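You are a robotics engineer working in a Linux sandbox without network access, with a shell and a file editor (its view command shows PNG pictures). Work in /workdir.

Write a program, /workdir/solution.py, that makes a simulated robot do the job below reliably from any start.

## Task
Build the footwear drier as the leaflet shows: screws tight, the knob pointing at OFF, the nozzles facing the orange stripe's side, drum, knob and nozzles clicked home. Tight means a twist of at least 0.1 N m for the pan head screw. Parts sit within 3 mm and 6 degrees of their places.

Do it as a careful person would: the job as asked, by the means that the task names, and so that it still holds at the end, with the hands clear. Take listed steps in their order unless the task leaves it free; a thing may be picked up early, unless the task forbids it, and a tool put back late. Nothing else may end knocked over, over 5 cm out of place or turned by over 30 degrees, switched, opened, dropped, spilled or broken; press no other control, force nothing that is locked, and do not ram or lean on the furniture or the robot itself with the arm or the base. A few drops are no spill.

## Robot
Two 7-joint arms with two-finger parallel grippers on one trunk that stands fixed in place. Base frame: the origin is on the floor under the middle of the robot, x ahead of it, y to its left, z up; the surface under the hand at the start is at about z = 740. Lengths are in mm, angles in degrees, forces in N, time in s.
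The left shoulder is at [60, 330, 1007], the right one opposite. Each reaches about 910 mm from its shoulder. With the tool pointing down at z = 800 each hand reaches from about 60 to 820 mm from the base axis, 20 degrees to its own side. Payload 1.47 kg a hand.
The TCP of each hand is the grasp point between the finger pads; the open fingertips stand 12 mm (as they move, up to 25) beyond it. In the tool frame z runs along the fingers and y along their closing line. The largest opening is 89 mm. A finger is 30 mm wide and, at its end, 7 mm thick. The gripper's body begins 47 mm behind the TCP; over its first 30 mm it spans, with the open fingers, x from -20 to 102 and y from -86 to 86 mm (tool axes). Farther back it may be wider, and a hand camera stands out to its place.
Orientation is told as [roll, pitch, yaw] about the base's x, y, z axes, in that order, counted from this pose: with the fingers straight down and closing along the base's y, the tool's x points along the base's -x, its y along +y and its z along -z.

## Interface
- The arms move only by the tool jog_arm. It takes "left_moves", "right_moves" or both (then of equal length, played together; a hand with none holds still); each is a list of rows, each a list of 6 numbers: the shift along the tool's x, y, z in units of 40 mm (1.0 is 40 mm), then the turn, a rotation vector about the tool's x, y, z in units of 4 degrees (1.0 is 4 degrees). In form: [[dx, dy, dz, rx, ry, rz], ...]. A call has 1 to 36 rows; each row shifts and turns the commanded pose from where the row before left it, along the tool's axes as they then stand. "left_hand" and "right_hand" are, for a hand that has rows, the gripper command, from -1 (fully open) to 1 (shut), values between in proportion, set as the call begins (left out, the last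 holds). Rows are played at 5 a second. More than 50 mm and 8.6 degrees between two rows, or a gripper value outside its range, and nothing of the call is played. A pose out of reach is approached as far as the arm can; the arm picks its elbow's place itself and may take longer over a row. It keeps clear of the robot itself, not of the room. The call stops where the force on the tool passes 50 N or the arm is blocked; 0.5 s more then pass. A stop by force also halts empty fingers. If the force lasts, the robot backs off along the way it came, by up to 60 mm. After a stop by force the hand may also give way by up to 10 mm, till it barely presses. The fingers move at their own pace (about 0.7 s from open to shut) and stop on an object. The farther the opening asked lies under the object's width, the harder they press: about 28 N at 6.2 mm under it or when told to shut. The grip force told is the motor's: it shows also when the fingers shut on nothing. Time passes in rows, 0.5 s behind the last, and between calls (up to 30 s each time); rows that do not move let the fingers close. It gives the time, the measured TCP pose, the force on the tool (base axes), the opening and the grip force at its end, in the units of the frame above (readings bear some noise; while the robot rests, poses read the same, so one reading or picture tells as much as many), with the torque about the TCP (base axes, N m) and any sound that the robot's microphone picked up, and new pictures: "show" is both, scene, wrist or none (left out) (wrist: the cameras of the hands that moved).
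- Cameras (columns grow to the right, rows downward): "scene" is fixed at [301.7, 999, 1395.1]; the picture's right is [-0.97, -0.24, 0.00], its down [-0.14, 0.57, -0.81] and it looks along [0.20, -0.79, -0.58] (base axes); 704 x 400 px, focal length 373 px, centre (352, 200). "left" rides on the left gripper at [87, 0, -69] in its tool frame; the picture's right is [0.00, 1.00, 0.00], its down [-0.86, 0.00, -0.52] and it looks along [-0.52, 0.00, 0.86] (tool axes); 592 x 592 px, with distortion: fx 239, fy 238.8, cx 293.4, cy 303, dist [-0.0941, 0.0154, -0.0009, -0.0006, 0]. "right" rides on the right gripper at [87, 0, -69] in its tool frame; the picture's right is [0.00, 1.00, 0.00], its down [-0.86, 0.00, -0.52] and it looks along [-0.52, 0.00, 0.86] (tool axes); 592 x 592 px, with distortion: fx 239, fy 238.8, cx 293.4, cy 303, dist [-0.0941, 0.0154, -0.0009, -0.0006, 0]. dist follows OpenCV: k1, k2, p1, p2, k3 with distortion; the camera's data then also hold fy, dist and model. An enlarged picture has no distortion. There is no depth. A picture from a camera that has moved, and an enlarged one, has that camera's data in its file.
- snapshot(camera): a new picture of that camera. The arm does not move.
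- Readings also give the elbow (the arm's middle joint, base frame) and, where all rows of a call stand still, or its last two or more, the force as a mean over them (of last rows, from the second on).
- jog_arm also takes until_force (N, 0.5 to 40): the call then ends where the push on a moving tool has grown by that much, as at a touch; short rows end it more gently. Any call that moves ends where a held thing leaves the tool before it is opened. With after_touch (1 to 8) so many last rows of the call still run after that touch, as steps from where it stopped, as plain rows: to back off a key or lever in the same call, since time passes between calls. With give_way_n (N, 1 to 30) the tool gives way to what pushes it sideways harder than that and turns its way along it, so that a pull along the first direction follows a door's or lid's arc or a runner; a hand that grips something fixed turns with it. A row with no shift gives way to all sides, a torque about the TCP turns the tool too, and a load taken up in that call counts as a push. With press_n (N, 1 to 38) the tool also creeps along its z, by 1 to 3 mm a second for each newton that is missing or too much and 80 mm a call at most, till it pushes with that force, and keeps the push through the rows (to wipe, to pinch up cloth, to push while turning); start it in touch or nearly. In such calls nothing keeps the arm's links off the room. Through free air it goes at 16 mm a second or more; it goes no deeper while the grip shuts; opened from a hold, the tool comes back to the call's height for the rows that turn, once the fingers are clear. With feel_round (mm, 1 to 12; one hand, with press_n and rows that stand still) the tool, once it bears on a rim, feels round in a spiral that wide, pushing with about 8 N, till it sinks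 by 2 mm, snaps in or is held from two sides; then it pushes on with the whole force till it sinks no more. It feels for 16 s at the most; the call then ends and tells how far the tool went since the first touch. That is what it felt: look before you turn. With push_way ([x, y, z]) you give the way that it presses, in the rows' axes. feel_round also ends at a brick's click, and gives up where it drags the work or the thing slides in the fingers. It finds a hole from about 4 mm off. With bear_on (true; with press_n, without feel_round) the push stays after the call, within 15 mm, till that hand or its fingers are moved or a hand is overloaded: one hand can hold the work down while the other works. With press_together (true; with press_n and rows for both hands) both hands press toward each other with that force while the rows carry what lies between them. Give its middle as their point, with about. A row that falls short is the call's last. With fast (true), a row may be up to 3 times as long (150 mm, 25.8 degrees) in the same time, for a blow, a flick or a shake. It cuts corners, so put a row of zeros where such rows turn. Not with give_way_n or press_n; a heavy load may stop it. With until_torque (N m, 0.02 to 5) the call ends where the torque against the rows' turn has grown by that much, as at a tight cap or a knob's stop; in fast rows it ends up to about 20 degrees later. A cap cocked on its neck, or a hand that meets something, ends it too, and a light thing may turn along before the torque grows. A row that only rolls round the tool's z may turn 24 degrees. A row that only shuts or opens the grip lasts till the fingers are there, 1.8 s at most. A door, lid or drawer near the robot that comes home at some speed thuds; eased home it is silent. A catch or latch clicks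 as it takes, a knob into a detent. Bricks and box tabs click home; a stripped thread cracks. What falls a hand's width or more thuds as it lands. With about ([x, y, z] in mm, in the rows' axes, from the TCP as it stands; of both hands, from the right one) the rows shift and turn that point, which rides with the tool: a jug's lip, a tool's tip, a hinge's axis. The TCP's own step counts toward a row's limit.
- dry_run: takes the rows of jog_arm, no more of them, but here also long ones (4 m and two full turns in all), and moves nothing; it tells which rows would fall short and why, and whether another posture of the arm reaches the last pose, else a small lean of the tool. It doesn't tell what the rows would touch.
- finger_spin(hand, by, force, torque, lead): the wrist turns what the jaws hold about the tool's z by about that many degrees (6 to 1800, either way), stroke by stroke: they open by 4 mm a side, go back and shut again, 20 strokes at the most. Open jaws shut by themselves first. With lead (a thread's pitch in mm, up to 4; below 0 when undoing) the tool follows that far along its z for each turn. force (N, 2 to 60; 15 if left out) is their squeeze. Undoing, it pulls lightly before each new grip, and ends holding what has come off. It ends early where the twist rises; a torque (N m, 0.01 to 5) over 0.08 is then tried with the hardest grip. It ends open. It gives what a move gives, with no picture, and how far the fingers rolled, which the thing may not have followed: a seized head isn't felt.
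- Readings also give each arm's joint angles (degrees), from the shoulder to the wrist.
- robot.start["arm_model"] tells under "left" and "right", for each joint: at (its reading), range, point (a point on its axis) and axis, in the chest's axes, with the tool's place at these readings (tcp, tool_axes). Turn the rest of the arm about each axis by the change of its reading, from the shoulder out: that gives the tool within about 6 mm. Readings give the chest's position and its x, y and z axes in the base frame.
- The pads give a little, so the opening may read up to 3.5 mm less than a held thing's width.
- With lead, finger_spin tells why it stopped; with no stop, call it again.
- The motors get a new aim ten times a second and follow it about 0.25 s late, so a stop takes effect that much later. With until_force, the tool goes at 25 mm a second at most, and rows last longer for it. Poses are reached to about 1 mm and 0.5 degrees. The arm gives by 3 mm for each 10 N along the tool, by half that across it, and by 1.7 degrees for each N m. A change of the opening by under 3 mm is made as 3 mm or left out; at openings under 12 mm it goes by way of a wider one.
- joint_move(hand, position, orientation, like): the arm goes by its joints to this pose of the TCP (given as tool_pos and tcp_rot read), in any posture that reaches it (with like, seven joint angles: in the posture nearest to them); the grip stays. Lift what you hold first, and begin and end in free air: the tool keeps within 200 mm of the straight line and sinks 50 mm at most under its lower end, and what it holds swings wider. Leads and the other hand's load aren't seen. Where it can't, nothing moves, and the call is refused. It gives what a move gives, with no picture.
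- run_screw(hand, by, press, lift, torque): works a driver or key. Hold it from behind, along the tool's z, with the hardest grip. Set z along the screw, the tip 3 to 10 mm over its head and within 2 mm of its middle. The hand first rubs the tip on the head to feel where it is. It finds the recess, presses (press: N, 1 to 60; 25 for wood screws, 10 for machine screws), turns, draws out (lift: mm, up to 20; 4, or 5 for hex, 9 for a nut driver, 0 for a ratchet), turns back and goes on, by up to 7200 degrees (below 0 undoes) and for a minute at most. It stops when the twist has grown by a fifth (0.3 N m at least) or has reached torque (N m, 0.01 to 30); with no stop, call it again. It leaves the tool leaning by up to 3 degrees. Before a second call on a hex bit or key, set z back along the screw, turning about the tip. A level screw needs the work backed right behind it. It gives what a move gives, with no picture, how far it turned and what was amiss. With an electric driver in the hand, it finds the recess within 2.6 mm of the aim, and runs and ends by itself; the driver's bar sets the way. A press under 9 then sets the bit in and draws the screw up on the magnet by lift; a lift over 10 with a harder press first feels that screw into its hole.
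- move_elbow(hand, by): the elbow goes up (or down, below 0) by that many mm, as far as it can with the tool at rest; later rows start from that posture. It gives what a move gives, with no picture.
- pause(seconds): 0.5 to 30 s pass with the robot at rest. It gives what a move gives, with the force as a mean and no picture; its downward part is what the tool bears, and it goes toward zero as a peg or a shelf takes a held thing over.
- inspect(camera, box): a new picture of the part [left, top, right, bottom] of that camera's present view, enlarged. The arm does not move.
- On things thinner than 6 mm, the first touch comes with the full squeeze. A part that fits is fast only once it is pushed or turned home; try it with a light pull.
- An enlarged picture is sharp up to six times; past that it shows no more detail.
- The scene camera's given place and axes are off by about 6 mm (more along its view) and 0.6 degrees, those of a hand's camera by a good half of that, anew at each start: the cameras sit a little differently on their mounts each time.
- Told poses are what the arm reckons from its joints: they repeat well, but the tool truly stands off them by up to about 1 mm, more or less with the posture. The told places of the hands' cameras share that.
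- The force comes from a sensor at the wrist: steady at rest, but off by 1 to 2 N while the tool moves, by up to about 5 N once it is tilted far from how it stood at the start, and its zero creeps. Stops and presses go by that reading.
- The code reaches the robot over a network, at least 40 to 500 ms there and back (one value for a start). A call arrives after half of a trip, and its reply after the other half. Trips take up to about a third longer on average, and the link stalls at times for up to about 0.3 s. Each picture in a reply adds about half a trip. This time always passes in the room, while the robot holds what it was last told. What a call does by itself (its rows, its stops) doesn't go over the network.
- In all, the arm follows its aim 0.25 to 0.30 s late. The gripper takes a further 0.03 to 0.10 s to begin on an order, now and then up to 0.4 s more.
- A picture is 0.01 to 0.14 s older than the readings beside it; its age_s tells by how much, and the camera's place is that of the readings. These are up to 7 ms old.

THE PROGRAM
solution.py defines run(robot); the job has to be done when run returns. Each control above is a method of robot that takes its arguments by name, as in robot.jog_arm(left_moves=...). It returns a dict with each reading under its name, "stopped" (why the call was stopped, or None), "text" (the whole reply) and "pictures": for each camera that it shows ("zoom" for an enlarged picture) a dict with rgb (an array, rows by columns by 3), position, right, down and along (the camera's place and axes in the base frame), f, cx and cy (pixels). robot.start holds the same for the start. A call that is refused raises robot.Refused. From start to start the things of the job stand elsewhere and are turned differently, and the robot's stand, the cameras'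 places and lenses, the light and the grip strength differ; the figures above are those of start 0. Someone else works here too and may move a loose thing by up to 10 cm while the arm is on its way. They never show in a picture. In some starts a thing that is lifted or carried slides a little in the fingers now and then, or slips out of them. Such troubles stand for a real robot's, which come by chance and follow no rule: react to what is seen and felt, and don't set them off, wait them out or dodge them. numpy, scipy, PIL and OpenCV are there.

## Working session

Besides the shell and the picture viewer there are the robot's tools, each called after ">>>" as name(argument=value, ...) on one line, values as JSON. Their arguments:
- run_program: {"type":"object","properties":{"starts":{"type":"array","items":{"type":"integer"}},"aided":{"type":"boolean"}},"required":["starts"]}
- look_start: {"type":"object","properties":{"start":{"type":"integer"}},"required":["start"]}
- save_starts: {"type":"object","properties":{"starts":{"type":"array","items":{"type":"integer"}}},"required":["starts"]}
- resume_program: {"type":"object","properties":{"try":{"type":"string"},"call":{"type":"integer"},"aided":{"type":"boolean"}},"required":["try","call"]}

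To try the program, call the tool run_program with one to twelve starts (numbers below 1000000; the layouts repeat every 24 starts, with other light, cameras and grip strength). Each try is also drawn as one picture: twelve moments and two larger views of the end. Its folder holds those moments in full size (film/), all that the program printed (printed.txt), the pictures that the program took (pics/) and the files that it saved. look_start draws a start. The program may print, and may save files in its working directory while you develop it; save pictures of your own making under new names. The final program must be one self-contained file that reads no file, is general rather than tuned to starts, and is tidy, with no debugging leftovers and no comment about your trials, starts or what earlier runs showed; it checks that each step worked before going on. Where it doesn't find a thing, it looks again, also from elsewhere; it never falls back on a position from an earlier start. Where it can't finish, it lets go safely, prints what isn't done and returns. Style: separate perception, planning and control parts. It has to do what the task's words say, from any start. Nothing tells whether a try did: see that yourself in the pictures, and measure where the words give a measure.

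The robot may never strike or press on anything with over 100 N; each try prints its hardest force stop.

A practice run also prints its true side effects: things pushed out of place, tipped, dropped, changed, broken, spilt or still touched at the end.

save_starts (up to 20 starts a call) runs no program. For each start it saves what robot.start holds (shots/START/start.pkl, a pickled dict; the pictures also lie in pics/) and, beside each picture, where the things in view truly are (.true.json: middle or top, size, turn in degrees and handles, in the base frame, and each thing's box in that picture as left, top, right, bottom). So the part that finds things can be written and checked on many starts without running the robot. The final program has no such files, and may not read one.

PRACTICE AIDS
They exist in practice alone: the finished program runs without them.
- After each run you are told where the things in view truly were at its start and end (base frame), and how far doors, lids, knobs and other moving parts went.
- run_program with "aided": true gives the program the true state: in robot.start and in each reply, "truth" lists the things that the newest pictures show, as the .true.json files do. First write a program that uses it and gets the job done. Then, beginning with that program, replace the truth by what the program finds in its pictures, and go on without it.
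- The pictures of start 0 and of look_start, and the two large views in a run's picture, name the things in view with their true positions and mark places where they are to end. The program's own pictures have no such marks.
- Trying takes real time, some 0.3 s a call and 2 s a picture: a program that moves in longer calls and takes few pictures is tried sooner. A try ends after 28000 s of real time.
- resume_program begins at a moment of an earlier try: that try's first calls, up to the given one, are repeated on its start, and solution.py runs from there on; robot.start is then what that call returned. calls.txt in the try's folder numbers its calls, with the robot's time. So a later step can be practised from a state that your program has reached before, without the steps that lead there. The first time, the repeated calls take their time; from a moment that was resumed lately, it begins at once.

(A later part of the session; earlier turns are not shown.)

```bash
cd /workdir; sed -n 330,600p dev/src/65_skills.py; cat dev/src/70_job.py
```

```text
        for _ in range(4):
            rise = seat.rise if move.final else HOVER
            self.travel(arm, shift(z=rise) @ move.goal @ move.grip)
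            foot = thing.corners()[thing.corners()[:, 2] < thing.corners()[:, 2].min() + 50]
            views = self.look(arm, np.vstack([foot, foot - move.final * rise * Z]))
            if not self.world.refit_held(thing, views):
                break
            if move.final and not self.world.refit(seat.base, views):
                if seat is self.holster:
                    self.world.locate(seat.base, views)
                raise Trouble(f"the {seat.base.kind.name} is not where it was")
            goal = thing.kind.turned_like(seat.target, move.goal) if move.final else move.goal
            distance, angle = gap(goal @ inv(thing.local), move.goal @ move.grip)
            if distance < 6 and angle < 4:
                return self.insert(arm, seat, goal) if move.final else self.set_down(arm, goal)
            planner = self.planner(thing)
            move = move.final and planner.direct(seat.target, seat.rise) or planner.aside()
            if move is None:
                break
        raise Trouble(f"the {thing.kind.name} sits badly in the fingers")

    def set_down(self, arm, goal):
        """Lowers the held thing till it touches, and lets go. If that is not where it should, it has to be sought."""
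        thing, tool = arm.load, goal @ inv(arm.load.local)
        arm.move(shift(z=HOVER - 10) @ tool, until_force=6)
        for height, force, stride in ((4, 6, 5), (-4, 3, 0.7), (-60, 3, 2)):
            if arm.touch(shift(z=height) @ tool, force, stride):
                break
        as_planned = gap(arm.pose, tool)[0] < 6 and thing.kind.is_at_rest(goal)
        self.release(arm)
        thing.pose, thing.found = goal, as_planned

    def nudge(self, stroke):
        """Pushes or drags a thing with the shut fingertips. It and its neighbours must then be sought anew."""
        arm = stroke.arm
        self.shunned.append(stroke.start)
        self.misses[stroke.thing] = 0
        self.travel(arm, shift(z=30) @ stroke.start, 0)
        if arm.touch(shift(z=-8 * stroke.on_top) @ stroke.start, 3, 1):
            arm.touch(shift(z=-1.2) @ arm.aim, 8, 1)
        arm.touch(shift(z=arm.aim[2, 3] - stroke.end[2, 3]) @ stroke.end, 8, 3)
        arm.rise(HOVER)
        for thing in self.world.loose():
            thing.found = norm(thing.heart - stroke.thing.heart) > stroke.thing.shape.radius + 30

    def insert(self, arm, seat, goal):
        """Lowers the held part into its seat, and checks that it is in. A nozzle wobbles, and is checked once clicked."""
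        thing, tool = arm.load, shift(z=-seat.lowest) @ goal @ inv(arm.load.local)
        arm.snapped = False
        with self.shunning(tool):
            self._feel_for_seat(arm, seat, tool)
            thing.fast = arm.snapped
            self.release(arm)
            seat.take(thing)
            if thing.kind is not NOZZLE or thing.fast:
                self.confirm(arm, seat)

    def _feel_for_seat(self, arm, seat, tool):
        """Lowers the part again and again, round about the tool's pose, until it is in or too tight to come back out."""
        small = seat.let_go is not None
        sight = unit(arm.load.heart - carry(arm.pose, arm.mount[:3, 3])) * (1, 1, 0)
        steps = np.array([unit(sight), np.cross(Z, unit(sight))]) * (1.0 if small else 1.8)
        clear, rim = seat.entry + 15, seat.entry
        for peck in self.PECKS:
            aim = moved(tool, peck @ steps - small * self.SCREW_NEARER * sight)
            arm.move(shift(z=clear) @ aim, stride=10)
            if self._lower_lightly(arm, seat, aim) if small else self._lower_firmly(arm, seat, aim, rim):
                return
            height = arm.height_over(tool)
            clear, rim = max(height, seat.entry) + 4, np.clip(height, rim, seat.entry + 4)
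            if arm.touch(shift(z=clear + 1 - height) @ arm.aim, 20, 3):
                return
        raise Trouble(f"the {seat.kind.name} does not go into its seat")

    @staticmethod
    def _lower_lightly(arm, seat, aim):
        """Lowers a part that the least force would swing in the fingers, as far as it goes. Returns whether it is in."""
        arm.touch(shift(z=seat.entry + 3) @ aim, 3, 2)
        arm.touch(shift(z=seat.loose - 0.5) @ aim, 2, 0.5)
        return arm.height_over(aim) < seat.entry - 2.3

    @staticmethod
    def _lower_firmly(arm, seat, aim, rim):
        """Lowers a part, and presses harder once it is past the rim. Returns whether it has gone in."""
        arm.touch(shift(z=seat.lowest - 1) @ aim, 4, 1.5)
        arm.press(6, 2.5)
        if arm.height_over(aim) < -12:
            arm.move(shift(z=seat.entry + 15) @ aim, stride=10)
            raise Trouble(f"the {seat.kind.name} has given way in the fingers")
        if arm.height_over(aim) > rim - 2:
            return False
        for force in (14, 22) if seat.kind in (FILTER, NOZZLE) else (14,):
            if arm.height_over(aim) > seat.loose + 1 + 2 * (force > 14):
                arm.press(force, 3)
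        arm.ease()
        return arm.height_over(aim) < (seat.entry - 2 if seat.kind is NOZZLE else seat.loose + 4)

    def is_seated(self, seat, views):
        """Whether the views show the part in its seat. If they do not seem to, it is looked at from two more sides."""
        thing = seat.thing
        for attempt in range(3):
            if attempt:
                views = self.overlook(thing, views) + views[:2 * (attempt - 1)]
            before = thing.local
            seated = self.world.measure(thing, views, doubting=True) and seat.holds(thing)
            thing.local = thing.local if seated else before
            seat.take(thing)
            if seated:
                return True
        return False

    def confirm(self, arm, seat):
        if not self.is_seated(seat, self.look(arm, seat.thing.corners())):
            raise Trouble(f"the {seat.kind.name} is not in its seat")

    def check(self, stand, seats):
        """Looks whether the case or the jig is still in its place, and all that shows of the parts seated on it."""
        def showing():
            return (seat for seat in seats
                    if seat.is_filled and seat.thing.rides_on(stand) and not self.world.is_covered(seat.thing))

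        views = self.overlook(stand, [], stand.corners(), *(seat.thing.corners() for seat in showing()))
        plate = self.world.one(PLATE)
        if not self.world.refit(plate if plate.base is stand else stand, views[:1]):
            self.examine(stand)
        for seat in showing():
            thing, before = seat.thing, seat.thing.local
            zooms = sorted((view for view in views[1:] if view.frames(thing.corners()).all()), key=lambda view: view.focal)
            if stand.found and not self.is_seated(seat, views[:1] + zooms[-1:]):
                thing.ride_on(None)
                self.examine(thing)
                if thing is plate:
                    self.examine(stand)
            elif gap(before, thing.local)[1] < 4:       # it was measured from closer by
                thing.local = before

    def click(self, seat):
        """Presses a part home with the shut fingertips till it clicks, or for a second time with all force."""
        thing = seat.thing
        arm, tool = plan_press(self.arms, Relief(self.world.besides()), carry(thing.pose, thing.kind.height * Z))
        if arm is None:
            raise Trouble(f"no hand can press on the {thing.kind.name}")
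        self.travel(arm, shift(z=25) @ tool, 0)
        arm.snapped, arm.idle_force = False, 0.0
        touched = arm.touch(shift(z=-12) @ tool, 3, 1.5)
        if touched:
            for force in (12, 22, 31, 38, 38):
                if not arm.snapped:
                    arm.press(force, 2.5)
            arm.ease()
        sunk = -arm.height_over(tool)
        arm.rise(10, stride=5)
        arm.rise(HOVER - 20)
        thing.fast = arm.snapped or (touched and thing in self.pressed and sunk > seat.loose - 2)
        self.pressed.append(thing)
        seat.take(thing)
        self.confirm(arm, seat)
        if not thing.fast:
            raise Trouble(f"the {thing.kind.name} has not clicked")

    def straighten(self, seat):
        """Turns a seated part till it points the right way."""
        thing = seat.thing
        for _ in range(4):
            move = abs(seat.skew) > 2.5 and self.planner(thing).direct(thing.pose @ turn(Z, seat.skew), 0)
            if not move:
                break
            if self.grasp(move):
                try:
                    move.arm.move(thing.pose @ turn(Z, seat.skew) @ inv(thing.local), stride=2)
                finally:
                    self.release(move.arm, seat.base)
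                self.confirm(move.arm, seat)
        if abs(seat.skew) > 5:
            raise Trouble(f"the {thing.kind.name} does not point the right way")

    def drag(self, arm, path):
        """Draws the held case along the path, with the gripped wall a little off the table."""
        case, grip = arm.load, inv(arm.load.local)
        try:
            for pose in path:
                if arm.touch(shift(z=3) @ pose @ grip, 25, 5):
                    break
            arm.touch(shift(z=-3) @ arm.aim, 10, 1)
        finally:
            self.release(arm)
            case.pose = upright(case.pose)
        self.examine(case)

    def drive(self, move, seat):
        """Sets the held screwdriver on a screw and turns it. The screw is fast if it is then tight and down."""
        arm, driver, screw = move.arm, move.thing, seat.thing
        self.travel(arm, shift(z=20) @ move.goal @ move.grip)
        views = self.look(arm, np.vstack([screw.corners(), driver.pose[:3, 3] + 30 * Z]))
        if not self.world.refit_held(driver, views) or not self.world.measure(screw, views):
            raise Trouble("the screw and the screwdriver's tip are not both seen")
        seat.take(screw)
        plumb = pointing_down((0, 0, 0), heading(-arm.aim[:3, 0]))
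        on_head = moved(plumb, carry(screw.pose, SCREW.height * Z) - carry(plumb, driver.local[:3, 3]))
        arm.move(shift(z=15) @ on_head)
        arm.move(shift(z=6) @ on_head, stride=5)
        stopped = next(filter(None, (arm.run_screw(self.TORQUE) for _ in range(8))), "")
        lowest = arm.pose
        arm.rise(8, stride=4)
        arm.rise(22)
        views = self.look(arm, np.vstack([screw.corners(), driver.pose[:3, 3] + 30 * Z]))
        self.world.refit_held(driver, views)
        proud = carry(inv(seat.home) @ lowest, driver.local[:3, 3])[2] + self.RECESS - SCREW.height
        seat.sunk = np.clip(seat.loose - proud, 0, seat.loose)
        seat.take(screw)
        screw.fast = self.world.measure(screw, views) and "grown" in stopped and proud < 2.5
        seat.base.fast |= screw.fast
        seat.take(screw)

    def free(self, arm):
        """Leaves the hand empty: the screwdriver goes back to its holster, a part onto the table."""
        thing = arm.load
        if thing is None:
            return
        arm.pause()
        if arm.is_empty():
            arm.load = None
            return self.world.lose(thing)
        seen = self.world.refit_held(thing, self.look(arm, thing.corners()))
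        planner = self.planner(thing)
        if thing.kind is DRIVER and seen and self.holster.is_open and self.holster_tries < 3:
            move = planner.direct(self.holster.target, self.holster.rise)
            if move:
                self.holster_tries += 1
                return self.deliver(move, self.holster)
        move = planner.aside() or planner.anyhow()
        if move is None:
            raise Trouble(f"there is no room to set the {thing.kind.name} down")
        self.travel(arm, shift(z=HOVER) @ move.goal @ move.grip)
        self.set_down(arm, move.goal)
        thing.found &= seen

    def back_off(self):
        """Lifts the hands that have run into something. Returns whether there were any."""
        bumped = [arm for arm in self.arms if arm.bumped]
        for arm in bumped:
            with contextlib.suppress(Trouble):
                arm.rise(40, stride=10)
            arm.bumped = False
        return bool(bumped)


# ======================================================================================================
# JOB
# ======================================================================================================

class Job:
    """The leaflet's steps. Each can be taken up again from wherever it was left."""

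    TRIES = 10
    FAULTS = Trouble, ValueError, IndexError    # the last two arise where a picture or a plan leaves nothing to reckon with

    def __init__(self, robot):
        self.world = World()
        self.hands = Hands(robot, self.world)
        case = self.world.one(CASE)
        motor = Seat(MOTOR, case, shift(0, 12, FLOOR), entry=7.5)
        drum = Seat(DRUM, motor, shift(z=23), entry=9, loose=1)
        heaters = [Seat(HEATER, case, shift(x, 0, FLOOR), entry=14) for x in (-58, 58)]
        air_filter = Seat(FILTER, case, shift(0, 60, FLOOR), entry=14.5)
        timer = Seat(TIMER, case, shift(0, -48, FLOOR), entry=9)
        plate = Seat(PLATE, case, shift(z=LEDGE), entry=7, leeway=(2, 1.2))
        screws = [Seat(SCREW, plate, shift(*at, -10), entry=16, loose=6, let_go=12, leeway=(2.5, 8)) for at in SCREW_HOLES]
        pod = Seat(POD, plate, shift(0, 45, 6), entry=9)
        knob = Seat(KNOB, timer, shift(z=LEDGE + 7.7 - FLOOR), entry=13, loose=0.9)
        pipes = [Seat(LONG_PIPE if at[1] > 0 else SHORT_PIPE, plate, shift(*at, 6), entry=24) for at in SOCKETS]
        nozzles = [Seat(NOZZLE, pipe, shift(z=pipe.kind.height - 14), entry=14, loose=4.8) for pipe in reversed(pipes)]
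        self.steps = [
            ("find the parts", self.take_stock, [None]),
            ("set the case within reach", self.bring_case_near, [None]),
            ("fetch the farthest parts", self.fetch_far_parts, [None]),
            ("put the motor in its ring", self.install, [motor]),
            ("click the drum on the motor", self.snap_on, [drum]),
            ("put the heaters in", self.install, heaters),
            ("put the filter and the timer in", self.install, [air_filter, timer]),
            ("check the inside", self.check_inside, [None]),
            ("put the plate on", self.install, [plate]),
            ("put the screws in their holes", self.install, screws),
            ("tighten the screws", self.tighten, screws),
            ("put the screwdriver back", self.install, [self.hands.holster]),
            ("put the scent pod in", self.install, [pod]),
            ("click the knob on, pointing at OFF", self.snap_on, [knob]),
            ("put the pipes in", self.install, pipes),
            ("click the nozzles on, facing the stripe", self.snap_on, nozzles),
            ("check the drier", self.check_last, [None])]
        self.inner_seats = [motor, drum, *heaters, air_filter, timer]
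        self.outer_seats = [plate, *screws, pod, knob, *pipes, *nozzles]
        self.world.seats = [*self.inner_seats, *self.outer_seats, self.hands.holster]

    def run(self):
        """Goes through the steps. After trouble it looks what is amiss and starts over, passing what is still done."""
        troubles, at = collections.Counter(), None
        while True:
            try:
                if troubles:
                    self.recover(thorough=troubles[at] in (3, 6))
                for text, step, seats in self.steps:
                    for seat in seats:
                        at = text, seat
                        self.do(step, seat)
                print("The footwear drier is built.")
                break
            except self.FAULTS as trouble:
                troubles[at] += 1
                if troubles[at] >= self.TRIES:
                    print(f"Stopped, as {trouble}. Not done: {'; '.join(self.left_to_do(at[0]))}.")
                    break
                print(f"Trying again to {at[0]}, as {trouble}.")
        self.stand_clear()

    @staticmethod
    def do(step, seat):
        return step() if seat is None else step(seat)

    def left_to_do(self, failed):
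        """The step that has failed, and those whose parts are not in place or not fast."""
        return [text for text, step, seats in self.steps if text == failed or step == self.check_last or any(
            seat is not None and not (seat.is_filled and (seat.thing.fast or step == self.install)) for seat in seats)]

    def recover(self, thorough):
        """Empties the hands and checks the work. After a bump, or if asked to, it checks the whole table."""
        hands, world = self.hands, self.world
        thorough |= hands.back_off()
        for arm in hands.arms:
            hands.free(arm)
        if thorough and world.edges is not None:
            world.review(hands.later_survey())
        if world.one(CASE).found:
            hands.check(world.one(CASE), self.outer_seats if self.is_closed() else self.inner_seats)
        if hands.holster.is_filled and world.one(JIG).found and self.is_closed():
            hands.check(world.one(JIG), [hands.holster])

    def is_closed(self):
        """Whether the plate lies on the case, well or badly."""
        return self.world.one(PLATE).found and self.world.one(PLATE).heart[2] > TABLE + 30

    def check_inside(self):
        if not self.is_closed():
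            self.check(self.world.one(CASE), self.inner_seats)

    def check_last(self):
        self.check(self.world.one(JIG), [self.hands.holster])
        self.check(self.world.one(CASE), self.outer_seats)
        for seat in self.outer_seats:
            if seat.kind in (KNOB, NOZZLE):
                self.hands.straighten(seat)

    def check(self, stand, seats):
        self.hands.check(stand, seats)
        for seat in seats:
            if not seat.is_filled:
                raise Trouble(f"the {seat.kind.name} has left its seat")

    def stand_clear(self):
        self.hands.back_off()
        for arm in self.hands.arms:
            for action in (self.hands.free, self.hands.free, self.hands.park):
                with contextlib.suppress(*self.FAULTS):
                    action(arm)

    def take_stock(self):
        if self.world.edges is None:
            self.hands.track_down(self.hands.first_survey())
        self.hands.find_missing()

    def carry_out(self, move, seat=None):
        if isinstance(move, Stroke):
            self.hands.nudge(move)
        elif self.hands.grasp(move):
            move.thing.fast = False
            self.hands.deliver(move, seat)

    def bring_case_near(self):
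        """Draws the case to where the left hand can stand upright over all of it, after clearing the way."""
        hands, arm = self.hands, self.hands.arms[0]
        for _ in range(0 if self.is_closed() else 14):
            hands.find_missing()
            path, blockers = case_place(self.world, arm.shoulder)
            if gap(path[0], path[-1])[0] < 1 and gap(path[0], path[-1])[1] < 1:
                return
            if blockers:
                keep_out = [Body(CASE.shape, pose) for pose in path]
                move = next(filter(None, (hands.planner(thing).aside(keep_out) for thing in blockers)), None)
            else:
                move = plan_drag(self.world, arm, path, hands.shunned)
            if move is None:
                return
            if blockers:
                self.carry_out(move)
            elif hands.grasp(move):
                hands.drag(arm, path)

    def fetch_far_parts(self):
        """Sets the parts at the very end of the reach nearer, while the drier is still low enough to reach over."""
        for thing, _ in itertools.product(self.world.loose(), range(3)):
            is_far = min(norm((thing.heart - arm.shoulder)[:2]) for arm in self.hands.arms) > 870
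            move = thing.found and is_far and self.hands.planner(thing).aside()
            if move:
                self.carry_out(move)

    def install(self, seat):
        """Brings a part to its seat, by way of the table and after clearing the way where that is needed."""
        hands, last = self.hands, None
        for arm in () if seat.is_filled else hands.arms:
            hands.free(arm)
        for _ in range(12):
            if seat.is_filled:
                return
            hands.find_missing()
            strays, parts = self.world.strays(), [thing for thing in self.world.all_of(seat.kind) if thing.base is None]
            parts.sort(key=lambda part: (part not in strays, part is not last, part.pose[2, 2] < 0.9,
                                         norm(part.heart - seat.home[:3, 3])))
            for part in parts:
                if seat.holds(part):
                    return seat.take(part)
            move = next(filter(None, self.moves_toward(seat, parts, strays)), None)
            if move is None:
                for part in parts:
                    hands.examine(part)
                raise Trouble(f"no way is found to bring the {seat.kind.name} to its seat")
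            last = move.thing if move.thing in parts else last
            self.carry_out(move, seat)
        raise Trouble(f"the {seat.kind.name} has not come to its seat")

    def moves_toward(self, seat, parts, strays):
        """Plans for the next move, the most wanted first. What lies astray on the drier goes before all else."""
        hands, world = self.hands, self.world
        for stray in strays:
            planner = hands.planner(stray)
            yield planner.toward(seat.target, seat.rise) if stray in parts else planner.aside()
        for stray in strays:
            yield plan_stroke(world, stray, hands.arms, hands.shunned)
        for part in parts:
            if hands.misses[part] >= 3:
                yield plan_stroke(world, part, hands.arms, hands.shunned)
            yield hands.planner(part).toward(seat.target, seat.rise)
        for part in parts:
            yield plan_clearing(world, part, hands.arms, hands.shunned, seat.target, seat.rise)
        for part in parts:
            yield plan_stroke(world, part, hands.arms, hands.shunned)

    def snap_on(self, seat):
        self.install(seat)
        if not seat.thing.fast:
            self.hands.click(seat)
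        if seat.kind in (KNOB, NOZZLE):
            self.hands.straighten(seat)

    def tighten(self, seat):
        """Takes the screwdriver from behind, anew if it has swung in the fingers, and drives the screw home."""
        hands, driver = self.hands, self.world.one(DRIVER)
        for _ in range(5):
            if seat.thing.fast:
                return
            if driver.base not in hands.arms or angle_between(driver.local[:3, 2], -Z) > 1.5:
                self.install(hands.holster)
            over_head = seat.home @ shift(z=seat.loose + SCREW.height + 6)
            move = hands.planner(driver, grips=Grips([pointing_down((0, 0, 180))], [32], [0])).direct(over_head, 20)
            if move is None:
                raise Trouble("the screwdriver cannot be brought over the screw")
            if driver.base is move.arm or hands.grasp(move):
                hands.drive(move, seat)
        raise Trouble("the screw does not get tight")


def run(robot):
    Job(robot).run()
```

```bash
cd /workdir; cat dev/replay.py; cat dev/build.sh; cat dev/edit.py; cat dev/hook.py; ls runs | tr '\n' ' '; ls shots | tr '\n' ' '; nproc; df -h /workdir | tail -1
```

```text
"""exec(open('/workdir/dev/replay.py').read()); W,thing,views,truth,arms = replay('028_start0',601)"""
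import sys; sys.path.insert(0,'/workdir/dev')
from load import *
load(globals(),'70')
_NAMES = {'drier case': CASE, 'socket plate': PLATE, 'blower motor': MOTOR, 'blower drum': DRUM, 'heater block': HEATER, 'air filter': FILTER, 'clockwork timer': TIMER, 'scent pod': POD, 'timer knob': KNOB, 'long pipe': LONG_PIPE, 'short pipe': SHORT_PIPE, 'pan head screw': SCREW, 'air nozzle': NOZZLE}
def wrap(d): return (d + 180) % 360 - 180
def dumps(run,tag=''): return sorted(glob.glob('/workdir/runs/%s/d/*_%s*.pkl'%(run,tag)))
def replay(run,n=None,tag=''):
    f=run if n is None else glob.glob('/workdir/runs/%s/d/%04d_%s*.pkl'%(run,n,tag))[0]
    d=pickle.load(open(f,'rb')); st=d['state']; W=World(); W.edges=st['edges']
    arms=[Arm.__new__(Arm) for _ in st['arms']]; de=lambda r: None if r is None else (arms if r[0]=='a' else W.things)[r[1]]
    for t,(l,b,fo,*more) in zip(W.things,st['things']):
        t.local,t.base,t.found=l,de(b),fo
        if more: t.__dict__.update(more[0])
    for a,x in zip(arms,st['arms']): a.__dict__.update(x); a.load=de(x['load'])
    views=[]
    for x in d['views']:
        v=View.__new__(View); v.__dict__.update(x); v.rgb=cv2.imdecode(x['rgb'],1); v.screens=[Body(hand_shape(o),p) for p,o in x['screens']]
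        if x['labels'] is not None: v.labels=cv2.imdecode(x['labels'],0)
        views.append(v)
    for v in views:
        if 'subject' not in v.__dict__: v.subject=None if v.labels is not None else W.things[d['index']].heart
    W.st=st
    J=Job.__new__(Job); H=Hands.__new__(Hands); H.holster=Seat(DRIVER, W.one(JIG), shift(*HOLSTER, 11.5), entry=73); H.arms=arms; H.world=W; H.misses=collections.Counter(); H.shunned=st['shunned']
    g=globals(); w0,h0=g['World'],g['Hands']; g['World']=lambda: W; g['Hands']=lambda *a: H
    try: J.__init__(None)
    finally: g['World'],g['Hands']=w0,h0
    for s,(t,c) in zip([s for _,_,ss in J.steps for s in ss if s],st['seats']): s.thing,s.sunk=de(t),c
    W.job=J
    return W,None if d['index'] is None else W.things[d['index']],views,d['truth'],arms
def err(thing,truth):
    c=[t for t in truth if _NAMES.get(t['name']) is thing.kind]
    if not c: return None
    t=min(c,key=lambda t: norm(t['centre']-thing.centre))
    return np.r_[thing.centre-t['centre'],wrap(heading(thing.pose[:3,0])-t['yaw']) if len(thing.kind.spins)==1 else 0,angle_between(thing.pose[:3,2],Z)-t.get('tilt',0)]
#!/bin/bash
# build.sh [extra files]: concatenates the sources (and development hooks) into solution.py
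cd /workdir; cat dev/src/*.py "$@" > solution.py; python3 -m py_compile solution.py && wc -l solution.py
import glob
def _files(p): return [p] if '/' in p else glob.glob('/workdir/dev/src/'+p+'*')+sorted(glob.glob('/workdir/dev/src/*.py'))
def _find(p,a):
    for f in _files(p):
        s=open(f).read()
        if s.count(a)==1: return f,s
        if s.count(a)>1: break
    print('EDIT FAILED',p,s.count(a),repr(a[:150])); return None,None
def edit(p,*pairs):
    for a,b in pairs:
        f,s=_find(p,a)
        if f: open(f,'w').write(s.replace(a,b))
def cut(p,start,end,new):
    f,s=_find(p,start)
    if not f: return
    a=s.index(start); b=s.find(end,a+1) if end else len(s)
    if b<0: return print('CUT END FAILED',repr(end))
    open(f,'w').write(s[:a]+new+s[b:])


# ---------------- development hook: logging, records for replay, saved states ----------------
import os, re, pickle, time, resource, traceback
_LOG = open('log.txt', 'w', buffering=1); _S = dict(t=0, n=0, truth=[], job=None, views=[])
def wrap(d): return (d + 180) % 360 - 180
def r1(x, n=1): return np.round(np.asarray(x, float), n).tolist()
def log(*a): print('%6.1f #%d' % (_S['t'], _S['n']), *a, file=_LOG)
_NAMES = {'drier case': CASE, 'socket plate': PLATE, 'blower motor': MOTOR, 'blower drum': DRUM, 'heater block': HEATER, 'air filter': FILTER, 'clockwork timer': TIMER, 'scent pod': POD, 'timer knob': KNOB, 'long pipe': LONG_PIPE, 'short pipe': SHORT_PIPE, 'pan head screw': SCREW, 'air nozzle': NOZZLE}
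def err(thing):
    c = [t for t in _S['truth'] if _NAMES.get(t['name']) is thing.kind]
    if not c or thing.local is None: return ''
    t = min(c, key=lambda t: norm(t['centre'] - thing.centre))
    return 'ERR%s tilt %d/%s' % (r1(thing.centre - t['centre']), angle_between(thing.pose[:3, 2], Z), t.get('tilt', 0)) + (' yaw%+d' % wrap(heading(thing.pose[:3, 0]) - t['yaw']) if len(thing.kind.spins) == 1 else '')
_CALLS = open('calls.log', 'w', buffering=1); _SEEN = set()
def _strays(truth):
    w = _S['job'].world
    for t in truth:
        c = [x for x in w.things if x.kind is _NAMES.get(t['name']) and x.local is not None]
        if c and len(c) == len(w.all_of(c[0].kind)):
            x = min(c, key=lambda x: norm(x.centre - t['centre'])); key = (t['name'], *np.round(np.array(t['centre']) / 10))
            if norm(x.centre - t['centre']) > 7 and key not in _SEEN: _SEEN.add(key); log('STRAY', t['name'], 'is', r1(t['centre'], 0), 'tilt', t.get('tilt'), 'yaw', t['yaw'], 'believed', r1(x.centre, 0), 'held' if isinstance(x.base, Arm) else 'seated' if x.base else 'loose')
_call0 = Arm._call
def _call(self, name, **k):
    if _S['t'] > 5200: log('TIME CAP'); raise KeyboardInterrupt
    try: r = _call0(self, name, **k)
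    except Trouble as t: log('REFUSED', t); raise
    _S['n'] += 1; _S['t'] = r.get('time_s', _S['t'])
    if r.get('truth'): _S['truth'] = r['truth'] + (_S['truth'] if name == 'inspect' else [])
    if name == 'snapshot': _strays(r.get('truth') or [])
    if name not in ('snapshot', 'inspect'):
        print(_S['n'], _S['t'], name, self.side[0], {a: len(b) if a.endswith('moves') else b for a, b in k.items()}, *(r.get(self.side + '_' + a) for a in ('tool_pos', 'tcp_rot', 'wrist_force', 'opening', 'joint angles', 'elbow')), r.get('stopped'), r.get('heard'), [l for l in r.get('text', '').splitlines() if not re.match(r'[a-z_ ]+: ', l)], file=_CALLS)
    o = {a: b for a, b in k.items() if a in ('until_force', 'press_n', 'by')}; s = self.side
    if 'pictures' in r and name in ('snapshot', 'inspect'): return r
    if o or r.get('stopped') or r.get('heard'):
        log('   .', s[0], name[:4], *('%s=%.3g' % (a[:5], b) for a, b in o.items()), r[s + '_tool_pos'], 'F', r[s + '_wrist_force'], 'o', r[s + '_opening'], 'TOUCH' if 'as much as was asked' in (r.get('stopped') or '') else (r.get('stopped') or '')[:90], r.get('heard') or '', r.get('turned') or '')
    return r
Arm._call = _call
def _wrap(cls, name, before=None, after=None):
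    f = getattr(cls, name)
    def g(*a, **k):
        t = time.process_time(); pre = before(*a, **k) if before else None
        r = f(*a, **k)
        if after: log(after(r, pre, *a, **k), '[%.0fs]' % (time.process_time() - t) if time.process_time() - t > 3 else '')
        return r
    setattr(cls, name, g)
def desc(m):
    if not m: return 'NONE'
    a, b = m.start @ m.grip, m.goal @ m.grip; P = Posture(m.arm.shoulder, np.array([a, b]))
    return '%s %s c%.1f w%d lean %d/%d tw %d/%d %s->%s %s' % (m.thing.kind.name, m.arm.side[0], m.cost, m.width, angle_between(a[:3, 2], -Z), angle_between(b[:3, 2], -Z), *P.twist, r1(a[:3, 3], 0), r1(b[:3, 3], 0), 'FINAL' if m.final else '')
_fit0 = fit; _FITS = []
def fit(*a, **k):
    r = _fit0(*a, **k); _FITS.append(round(r[1], 2)); return r
def dump(tag, world, thing, views):
    """everything needed to repeat a fit offline"""
    def v(x):
        x = copy.copy(x); d = dict(x.__dict__, rgb=cv2.imencode('.png', x.rgb)[1], screens=[(b.pose, next(o for o in range(100) if hand_shape(o) is b.shape)) for b in x.screens])
        if x.labels is not None: d['labels'] = cv2.imencode('.png', x.labels)[1]
        return d
    os.makedirs('d', exist_ok=True)
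    pickle.dump(dict(state=state(_S['job']), index=thing and world.things.index(thing), views=[v(x) for x in views], truth=_S['truth']), open('d/%04d_%s.pkl' % (_S['n'], tag), 'wb'))
def state(job):
    w, arms = job.world, job.hands.arms; ref = lambda b: None if b is None else ('a', arms.index(b)) if b in arms else ('t', w.things.index(b))
    seats = [s for _, _, ss in job.steps for s in ss if s]
    return dict(edges=w.edges, things=[(t.local, ref(t.base), t.found, dict(fast=t.fast)) for t in w.things], seats=[(ref(s.thing), s.sunk) for s in seats], shunned=job.hands.shunned,
                arms=[{k: ref(x) if k == 'load' else x for k, x in a.__dict__.items() if k != 'robot'} for a in arms], n=_S['n'], step=_S.get('step'))
def restore(job, st):
    w, arms = job.world, job.hands.arms; de = lambda r: None if r is None else (arms if r[0] == 'a' else w.things)[r[1]]
    w.edges = st['edges']; job.hands.shunned[:] = st['shunned']
    for t, (l, b, f, m) in zip(w.things, st['things']): t.local, t.base, t.found, t.fast = l, de(b), f, m['fast']
    for s, (t, c) in zip([s for _, _, ss in job.steps for s in ss if s], st['seats']): s.thing, s.sunk = de(t), c
    for a, d in zip(arms, st['arms']): a.__dict__.update(d); a.load = de(d['load'])
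def _pre(tag):
    def pre(w, thing, views, **k): dump(tag, w, thing, views); _FITS.clear(); return thing.pose.copy()
    return pre
def _delta(pre, t): return r1(np.r_[t.centre - carry(pre, t.shape.centre), twist_of(inv(pre) @ t.kind.turned_like(t.pose, pre))[3:]])
_wrap(World, 'locate', _pre('locate'), lambda r, pre, w, t, v: '  locate %s %.2f at %s d%s %s' % (t.kind.name, r, r1(t.heart, 0), _delta(pre, t), err(t)))
_wrap(World, 'refit_held', _pre('held'), lambda r, pre, w, t, v: '  held %s %s d%s %s' % (t.kind.name, _FITS, _delta(pre, t), err(t)))
_wrap(World, 'measure', _pre('measure'), lambda r, pre, w, t, v, **k: '  measure %s %s d%s %s' % (t.kind.name, _FITS[:3] + [max(_FITS[3:])] * (len(_FITS) > 3) if len(_FITS) > 3 else _FITS, _delta(pre, t), err(t)))
_wrap(World, 'refit', lambda w, t, v: t.pose.copy(), lambda r, pre, w, t, v: '    refit %s %s %s d%s %s' % (t.kind.name, r, _FITS[-1], _delta(pre, t), err(t)))
_wrap(World, 'discover', lambda w, v, k: len(k) > 4 and dump('survey', w, None, v), lambda r, pre, w, v, k: 'discover; missing %s' % [t.kind.name for t in w.missing()] if len(k) > 4 else '')
_wrap(Hands, 'grasp', lambda h, m: log('GRASP', desc(m)), lambda r, pre, h, m: '  grasped %s o %.1f' % (r, m.arm.opening))
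_wrap(Hands, 'insert', lambda h, a, s, g: log(' insert: tool z at place %.1f entry %.1f loose %.1f idle %.1f' % ((g @ inv(a.load.local))[2, 3] - s.lowest, s.entry, s.loose, a.idle_force)))
_wrap(Hands, 'click', lambda h, s: log(' click', s.kind.name))
_wrap(Hands, 'drag', lambda h, a, p: log(' drag', r1(p[0][:2, 3], 0), r1(p[-1][:2, 3], 0), round(gap(p[0], p[-1])[1])))
_wrap(Hands, 'check', lambda h, t, s: log('CHECK', t.kind.name))
_wrap(Hands, 'drive', None, lambda r, pre, h, m, s: '  driven fast %s sunk %.1f' % (s.thing.fast, s.sunk))
_wrap(Hands, 'examine', lambda h, t: log('EXAMINE', t.kind.name, r1(t.heart, 0)))
_wrap(Hands, 'comb', lambda h, t, s: log('COMB', r1(s, 0)))
_wrap(Hands, 'survey', lambda h, *a: log('SURVEY', a))
_wrap(Hands, 'nudge', lambda h, s: log('NUDGE', s.thing.kind.name, s.arm.side[0], 'c%.1f' % s.cost, r1(s.thing.heart, 0), r1(s.start[:3, 3], 0), r1(s.end[:3, 3], 0)))
_wrap(World, 'review', lambda w, v: dump('review', w, None, v), lambda r, pre, w, v: 'REVIEW; missing %s' % [t.kind.name for t in w.missing()])
_wrap(Arm, 'unwind', lambda h, *a: log('UNWIND'))
_wrap(Planner, 'toward', None, lambda r, pre, p, *a: ' plan ' + ('ok' if r else 'NONE ' + p.kind.name))
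_t0 = Trouble.__init__
def _trouble(self, *a): Exception.__init__(self, *a); log('TROUBLE', *a); dump('trouble', _S['job'].world, None, [])
Trouble.__init__ = _trouble
_do0 = Job.do
def _do(self, step, seat):
    index = [(s, x) for _, s, xs in self.steps for x in xs].index((step, seat)); _S['step'] = index
    if index > _S.get('stop', 99): raise KeyboardInterrupt
    if index > _S.get('far', -1):
        _S['far'] = index
        log('STEP', index, step.__name__, seat.kind.name if seat else '', 'cpu %.0f rss %d' % (time.process_time(), resource.getrusage(0).ru_maxrss / 1000))
        dump('step%d' % index, self.world, None, [])
    return _do0(step, seat)
Job.do = _do
def run(robot):
    resumed = 'arm_model' not in robot.start
    if resumed:
        st = pickle.load(open(open('/workdir/dev/resume.txt').read().strip(), 'rb'))['state']
        s0 = pickle.load(open('/workdir/shots/0/start.pkl', 'rb')); robot.start = {**s0, **{k: v for k, v in robot.start.items() if k != 'pictures'}}
    job = _S['job'] = Job(robot)
    if os.path.exists('/workdir/dev/stop.txt'): _S['stop'] = int(open('/workdir/dev/stop.txt').read())
    if resumed: restore(job, st); _S['far'], _S['n'] = st['step'] - 1, st['n']
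    try: job.run()
    except KeyboardInterrupt: pass
    except Exception: log('CRASH', traceback.format_exc()); raise
    log('END cpu %.0f rss %d' % (time.process_time(), resource.getrusage(0).ru_maxrss / 1000))
003_start0 004_start0 005_start0 006_start0 006_start1 006_start2 006_start3 008_start0 009_start0 010_start0 011_start0 012_start0 013_start0 014_start0 015_start0 016_start0 017_start0 018_start0 019_start0 020_start0 021_start0 022_start0 023_start0 024_start0 024_start1 024_start10 024_start11 024_start2 024_start3 024_start4 024_start5 024_start6 024_start7 024_start8 024_start9 025_start12 025_start13 025_start14 025_start15 025_start16 025_start17 025_start18 025_start19 025_start20 025_start21 025_start22 025_start23 026_start0 026_start1 026_start10 026_start11 026_start2 026_start3 026_start4 026_start5 026_start6 026_start7 026_start8 026_start9 027_start0 028_start0 028_start2 029_start2 030_start2 031_start1 031_start11 031_start2 031_start3 031_start4 031_start5 031_start6 031_start7 031_start8 031_start9 032_start0 032_start10 032_start12 032_start13 032_start14 032_start15 032_start16 032_start17 032_start18 032_start19 033_start0 034_start0 034_start12 034_start14 034_start15 034_start16 034_start17 034_start18 034_start19 034_start20 034_start21 035_start0 035_start1 035_start11 035_start16 035_start17 035_start2 035_start22 035_start23 035_start6 035_start7 035_start8 036_start7 037_start7 038_start103 038_start110 038_start118 038_start98 039_start200 039_start201 039_start202 039_start203 039_start204 039_start205 039_start206 039_start207 039_start208 039_start209 039_start210 039_start211 0 1 10 1001 1002 11 12 13 14 15 16 17 18 19 2 20 200 21 22 23 24 25 26 3 39 4 49 5 50 6 7 8 9 2
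/dev/vda        252G   18G   64G  23% /
```

```bash
cd /workdir; cat dev/src/60_control.py; sed -n 1,140p dev/src/10_geometry.py
```

```text
# ======================================================================================================
# CONTROL
# ======================================================================================================

class Trouble(Exception):
    """Something has not gone as planned, and may be tried again."""


class Arm:
    """One arm with its gripper and its camera."""

    ROW_UNITS, MOST_ROWS, WIDEST = np.array([40, 40, 40, 4, 4, 4]), 36, 88.8

    def __init__(self, robot, side):
        self.robot, self.side = robot, side
        self.shoulder = np.add(robot.start["chest position"], robot.start["arm_model"][side]["point"][0])
        self.load, self.parked = None, False
        self.snapped, self.bumped = False, False        # whether a click was heard; whether it ran into something
        self.table_hue, self.idle_force = None, 0.0     # how its camera shows the table; what its wrist reads in free air
        self.parking = pointing_down((*self.shoulder[:2] + (260, 130 * np.sign(self.shoulder[1])), TABLE + 360))
        self._read(robot.start)
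        self.aim, self.readings = self.pose, 1          # the commanded pose, as judged from so many readings
        picture = robot.start["pictures"][side]
        left, _, right = np.linalg.svd(np.c_[picture["right"], picture["down"], picture["along"]])
        self.mount = inv(self.pose) @ frame(left @ right, picture["position"])

    def _read(self, reply):
        place, angles, self.opening, self.elbow, joints = (
            reply[f"{self.side}_{name}"] for name in ("tool_pos", "tcp_rot", "opening", "elbow", "joint angles"))
        self.pose = frame(Rotation.from_euler("xyz", angles, degrees=True).as_matrix() @ HAND_DOWN, place)
        self.twist, self.wound_up = joints[6] * np.sign(self.shoulder[1]), abs(joints[0]) > 115
        self.snapped |= "snap" in str(reply.get("heard"))
        return reply

    def _call(self, name, **arguments):
        try:
            return getattr(self.robot, name)(**arguments)
        except self.robot.Refused as refusal:
            raise Trouble(f"{name} was refused: {refusal}") from None

    def _rows(self, poses, stride):
        rows, at = [], self.aim
        for pose in poses:
            distance, angle = gap(at, pose)
            count = max(1, int(np.ceil(max(distance / stride, angle / min(stride, 6), (at - pose)[2, 3] / 14))))
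            stops = [between(at, pose, step / count) for step in range(count + 1)]
            rows += [twist_of(inv(a) @ b) / self.ROW_UNITS for a, b in zip(stops, stops[1:])]
            at = pose
        return rows

    def _jog(self, poses=(), stride=30, still=0, opening=None, **options):
        """Plays rows through the poses and then some that stand still. Returns why it was stopped, if it was."""
        rows = np.round(self._rows(poses, stride) + [np.zeros(6)] * still, 5)
        if opening is not None:
            options[f"{self.side}_hand"] = float(np.clip(1 - 2 * opening / self.WIDEST, -1, 1))
        for part in np.array_split(rows, np.ceil(len(rows) / self.MOST_ROWS)):
            stopped = self._read(self._call("jog_arm", **{f"{self.side}_moves": part.tolist()}, **options))["stopped"]
            if stopped:
                break
        aim = poses[-1] if len(poses) else self.aim
        distance, angle = gap(aim, self.pose)
        if stopped or "press_n" in options or distance > 2 or angle > 1:
            self.aim, self.readings = self.pose, 1
        elif len(poses):
            self.readings = min(self.readings + 1, 5)
            self.aim = between(aim, self.pose, 1 / self.readings)
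        if self.load is not None and self.is_empty() and opening is None:
            raise Trouble(f"the {self.load.kind.name} slipped out of the fingers")
        return stopped

    def is_empty(self):
        return self.opening < 1.5 and self.load.kind is not CASE

    def move(self, *poses, stride=30, **options):
        """Goes through the poses in free air, and makes sure of the last."""
        for path in (poses, poses[-1:], poses[-1:]):
            stopped = self._jog(path, stride, **options)
            distance, angle = gap(self.pose, poses[-1])
            if stopped or distance > 25:
                break
            if distance < 1.5 and angle < 1:
                return
        if stopped or distance > 3.5 or angle > 2:
            self.bumped |= bool(stopped) and "left the tool" not in stopped
            raise Trouble(f"the {self.side} arm fell {distance:.0f} mm short ({stopped or 'out of reach'})")

    def height_over(self, pose):
        return self.pose[2, 3] - pose[2, 3]

    def rise(self, height, stride=30):
        self.move(shift(z=height) @ self.aim, stride=stride)

    def touch(self, pose, force, stride):
        """Goes toward the pose until it meets with a force. Returns whether it did."""
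        return bool(self._jog([pose], stride, until_force=force))

    def press(self, force, seconds):
        """Bears straight down, giving way to the sides."""
        self._jog(still=round(5 * seconds), press_n=min(force + max(self.idle_force, 0), 38),
                  push_way=np.round(-self.pose[2, :3], 4).tolist(), give_way_n=1 if force < 8 else 2)

    def ease(self):
        """Takes the force off after pressing."""
        self.press(1.5, 2)

    def set_opening(self, opening):
        self._jog(still=1 if opening == 0 else 3, opening=opening)

    def pause(self):
        return self._read(self._call("pause", seconds=0.5))

    def raise_elbow(self):
        """Brings the elbow back up, where it has sunk. Returns whether the arm then stands as planned."""
        planned = Posture(self.shoulder, self.pose[None]).elbow[0]
        if planned[2] - self.elbow[2] > 15:
            self._read(self._call("move_elbow", hand=self.side, by=float(planned[2] - self.elbow[2])))
        return norm(planned - self.elbow) < 150

    def unwind(self, pose):
        """Goes up, and then by the joints to an upright pose, with the elbow up and the wrist untwisted."""
        hanging = 0 if self.load is None else self.pose[2, 3] - self.load.corners()[:, 2].min()
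        self._jog([shift(z=max(0, pose[2, 3] + hanging - self.pose[2, 3])) @ self.pose])
        like = [-np.sign(self.shoulder[1]) * heading(pose[:3, 3] - self.shoulder), -25, 0, 120, 0, 80, 0]
        angles = Rotation.from_matrix(pose[:3, :3] @ HAND_DOWN).as_euler("xyz", degrees=True)
        self._read(self._call("joint_move", hand=self.side, position=(pose[:3, 3] + hanging * Z).tolist(),
                              orientation=angles.tolist(), like=like))
        self.aim, self.readings = self.pose, 1

    def run_screw(self, torque):
        """Turns the screw under the held screwdriver. Returns why it stopped, if it did."""
        reply = self._read(self._call("run_screw", hand=self.side, by=3600, press=10, lift=4, torque=torque))
        self.aim, self.readings = self.pose, 1
        return reply["stopped"]

    def look(self):
        """The whole picture of the hand's camera, once the arm is at rest."""
        self.idle_force = self.pause()[f"{self.side}_mean force"][2]
        picture = self._call("snapshot", camera=self.side)["pictures"][self.side]
        return View(picture, self.pose @ self.mount, [Body(hand_shape(round(self.opening)), self.pose)])

    def enlarge(self, view, points):
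        """The part of the present view that shows the points, enlarged; none if that is most of the view."""
        pixels = view.project(points)
        low, high = pixels.min(0) - 12, pixels.max(0) + 12
        half = max((high - low).max() / 2, view.size[0] / 12 + 1)
        if half > view.size[0] / 3:
            return []
        middle = np.clip((low + high) / 2, half, np.array(view.size) - 1 - half)
        picture = self._call("inspect", camera=self.side, box=np.r_[middle - half, middle + half].astype(int).tolist())
        return [View(picture["pictures"]["zoom"], view.pose, view.screens, points.mean(0))]
"""Builds the footwear drier that the leaflet shows.

Lengths are in mm, angles in degrees, forces in N. A pose is a 4 x 4 matrix in the robot's base frame.

The file has five parts:
  GEOMETRY    poses, convex solids, and the shapes of the parts and of the gripper
  PERCEPTION  finds those shapes in pictures and keeps a model of the table top
  PLANNING    arm kinematics, collision tests, and the choice of grips, views and free places
  CONTROL     the robot's calls: moving, looking, gripping, pressing
  JOB         the leaflet's steps, each with its check
"""
import collections
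import contextlib
import copy
import functools
import itertools

import cv2
import numpy as np
from scipy.spatial import ConvexHull
from scipy.spatial.transform import Rotation

cv2.setNumThreads(1)


# ======================================================================================================
# GEOMETRY
# ======================================================================================================

X, Y, Z = np.eye(3)
inv = np.linalg.inv
norm = np.linalg.norm


def unit(vector):
    vector = np.asarray(vector, float)
    return vector / np.maximum(norm(vector, axis=-1, keepdims=True), 1e-12)


def frame(axes=np.eye(3), origin=(0, 0, 0)):
    pose = np.eye(4)
    pose[:3, :3], pose[:3, 3] = axes, origin
    return pose


def shift(x=0.0, y=0.0, z=0.0):
    return frame(origin=(x, y, z))


def turn(axis, degrees):
    return frame(Rotation.from_rotvec(np.radians(degrees) * unit(axis)).as_matrix())


def about(point, motion):
    """The same motion, with its turn made about the given point."""
    return shift(*point) @ motion @ shift(*-np.asarray(point, float))


def carry(pose, points):
    return points @ pose[:3, :3].T + pose[:3, 3]


def carry_all(poses, points):
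    """The points as each of the poses carries them."""
    return points @ poses[:, :3, :3].transpose(0, 2, 1) + poses[:, None, :3, 3]


def moved(poses, shifts):
    """The poses, each moved by its own shift."""
    poses = poses + np.zeros(np.shape(shifts)[:-1] + (4, 4))
    poses[..., :3, 3] += shifts
    return poses


def shifted(poses, shifts):
    """Each of the poses moved by each of the shifts."""
    return moved(poses, shifts[:, None]).reshape(-1, 4, 4)


def twist_of(pose):
    """Shift (mm) and rotation vector (degrees) of a pose."""
    return np.r_[pose[:3, 3], np.degrees(Rotation.from_matrix(pose[:3, :3]).as_rotvec())]


def pose_of(twist):
    return frame(Rotation.from_rotvec(np.radians(twist[3:])).as_matrix(), twist[:3])


def varied(pose, pivot, twists):
    """The pose changed by each of the twists, which are made about the pivot."""
    turns = np.tile(np.eye(4), (len(twists), 1, 1))
    turns[:, :3, :3] = Rotation.from_rotvec(np.radians(twists[:, 3:])).as_matrix()
    return moved(turns @ moved(pose, -pivot), pivot + twists[:, :3])


def between(start, end, share):
    """The pose that lies this share of the way along the straight line from start to end."""
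    return start @ pose_of(twist_of(inv(start) @ end) * share)


def gap(a, b):
    """Distance and angle between two poses."""
    twist = twist_of(inv(a) @ b)
    return norm(twist[:3]), norm(twist[3:])


def angle_between(a, b):
    return np.degrees(np.arccos(np.clip(unit(a) @ unit(b), -1, 1)))


def swing(a, b):
    """The smallest turn that takes direction a to direction b."""
    axis = np.cross(a, b)
    if norm(axis) < 1e-9:
        axis = np.cross(a, X if abs(unit(a)[0]) < 0.9 else Y)
    return turn(axis, angle_between(a, b))


def heading(direction):
    return np.degrees(np.arctan2(direction[1], direction[0]))


def bearing(degrees):
    return np.array([np.cos(np.radians(degrees)), np.sin(np.radians(degrees)), 0.0])


def lathe(*profile, at=(0, 0), sides=32):
    """Corners of a round body about an upright axis, from (radius, height) pairs."""
    ring = np.array([bearing(360 * k / sides) for k in range(sides)])
    return np.vstack([ring * radius + (*at, height) for radius, height in profile])


def slab(*profile, at=(0, 0)):
    """Corners of an oblong body, from (length, width, height) triples."""
    ring = np.array([(1, 1, 0), (-1, 1, 0), (-1, -1, 0), (1, -1, 0)]) / 2
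    return np.vstack([ring * (length, width, 0) + (*at, height) for length, width, height in profile])


def along_lines(starts, ends, spacing):
    """Points spread over straight lines, and the index of each point's line."""
```

>>> save_starts(starts=[201,202,203,204,205,206,207,208,209,210,211,98,103,110,118])

```text
shots/201: start.pkl, pics/000_scene.true.json, pics/000_right.true.json, pics/000_left.true.json
shots/202: start.pkl, pics/000_scene.true.json, pics/000_right.true.json, pics/000_left.true.json
shots/203: start.pkl, pics/000_scene.true.json, pics/000_right.true.json, pics/000_left.true.json
shots/204: start.pkl, pics/000_scene.true.json, pics/000_right.true.json, pics/000_left.true.json
shots/205: start.pkl, pics/000_scene.true.json, pics/000_right.true.json, pics/000_left.true.json
shots/206: start.pkl, pics/000_scene.true.json, pics/000_right.true.json, pics/000_left.true.json
shots/207: start.pkl, pics/000_scene.true.json, pics/000_right.true.json, pics/000_left.true.json
shots/208: start.pkl, pics/000_scene.true.json, pics/000_right.true.json, pics/000_left.true.json
shots/209: start.pkl, pics/000_scene.true.json, pics/000_right.true.json, pics/000_left.true.json
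shots/210: start.pkl, pics/000_scene.true.json, pics/000_right.true.json, pics/000_left.true.json
shots/211: start.pkl, pics/000_scene.true.json, pics/000_right.true.json, pics/000_left.true.json
shots/98: start.pkl, pics/000_scene.true.json, pics/000_right.true.json, pics/000_left.true.json
shots/103: start.pkl, pics/000_scene.true.json, pics/000_right.true.json, pics/000_left.true.json
shots/110: start.pkl, pics/000_scene.true.json, pics/000_right.true.json, pics/000_left.true.json
shots/118: start.pkl, pics/000_scene.true.json, pics/000_right.true.json, pics/000_left.true.json
```

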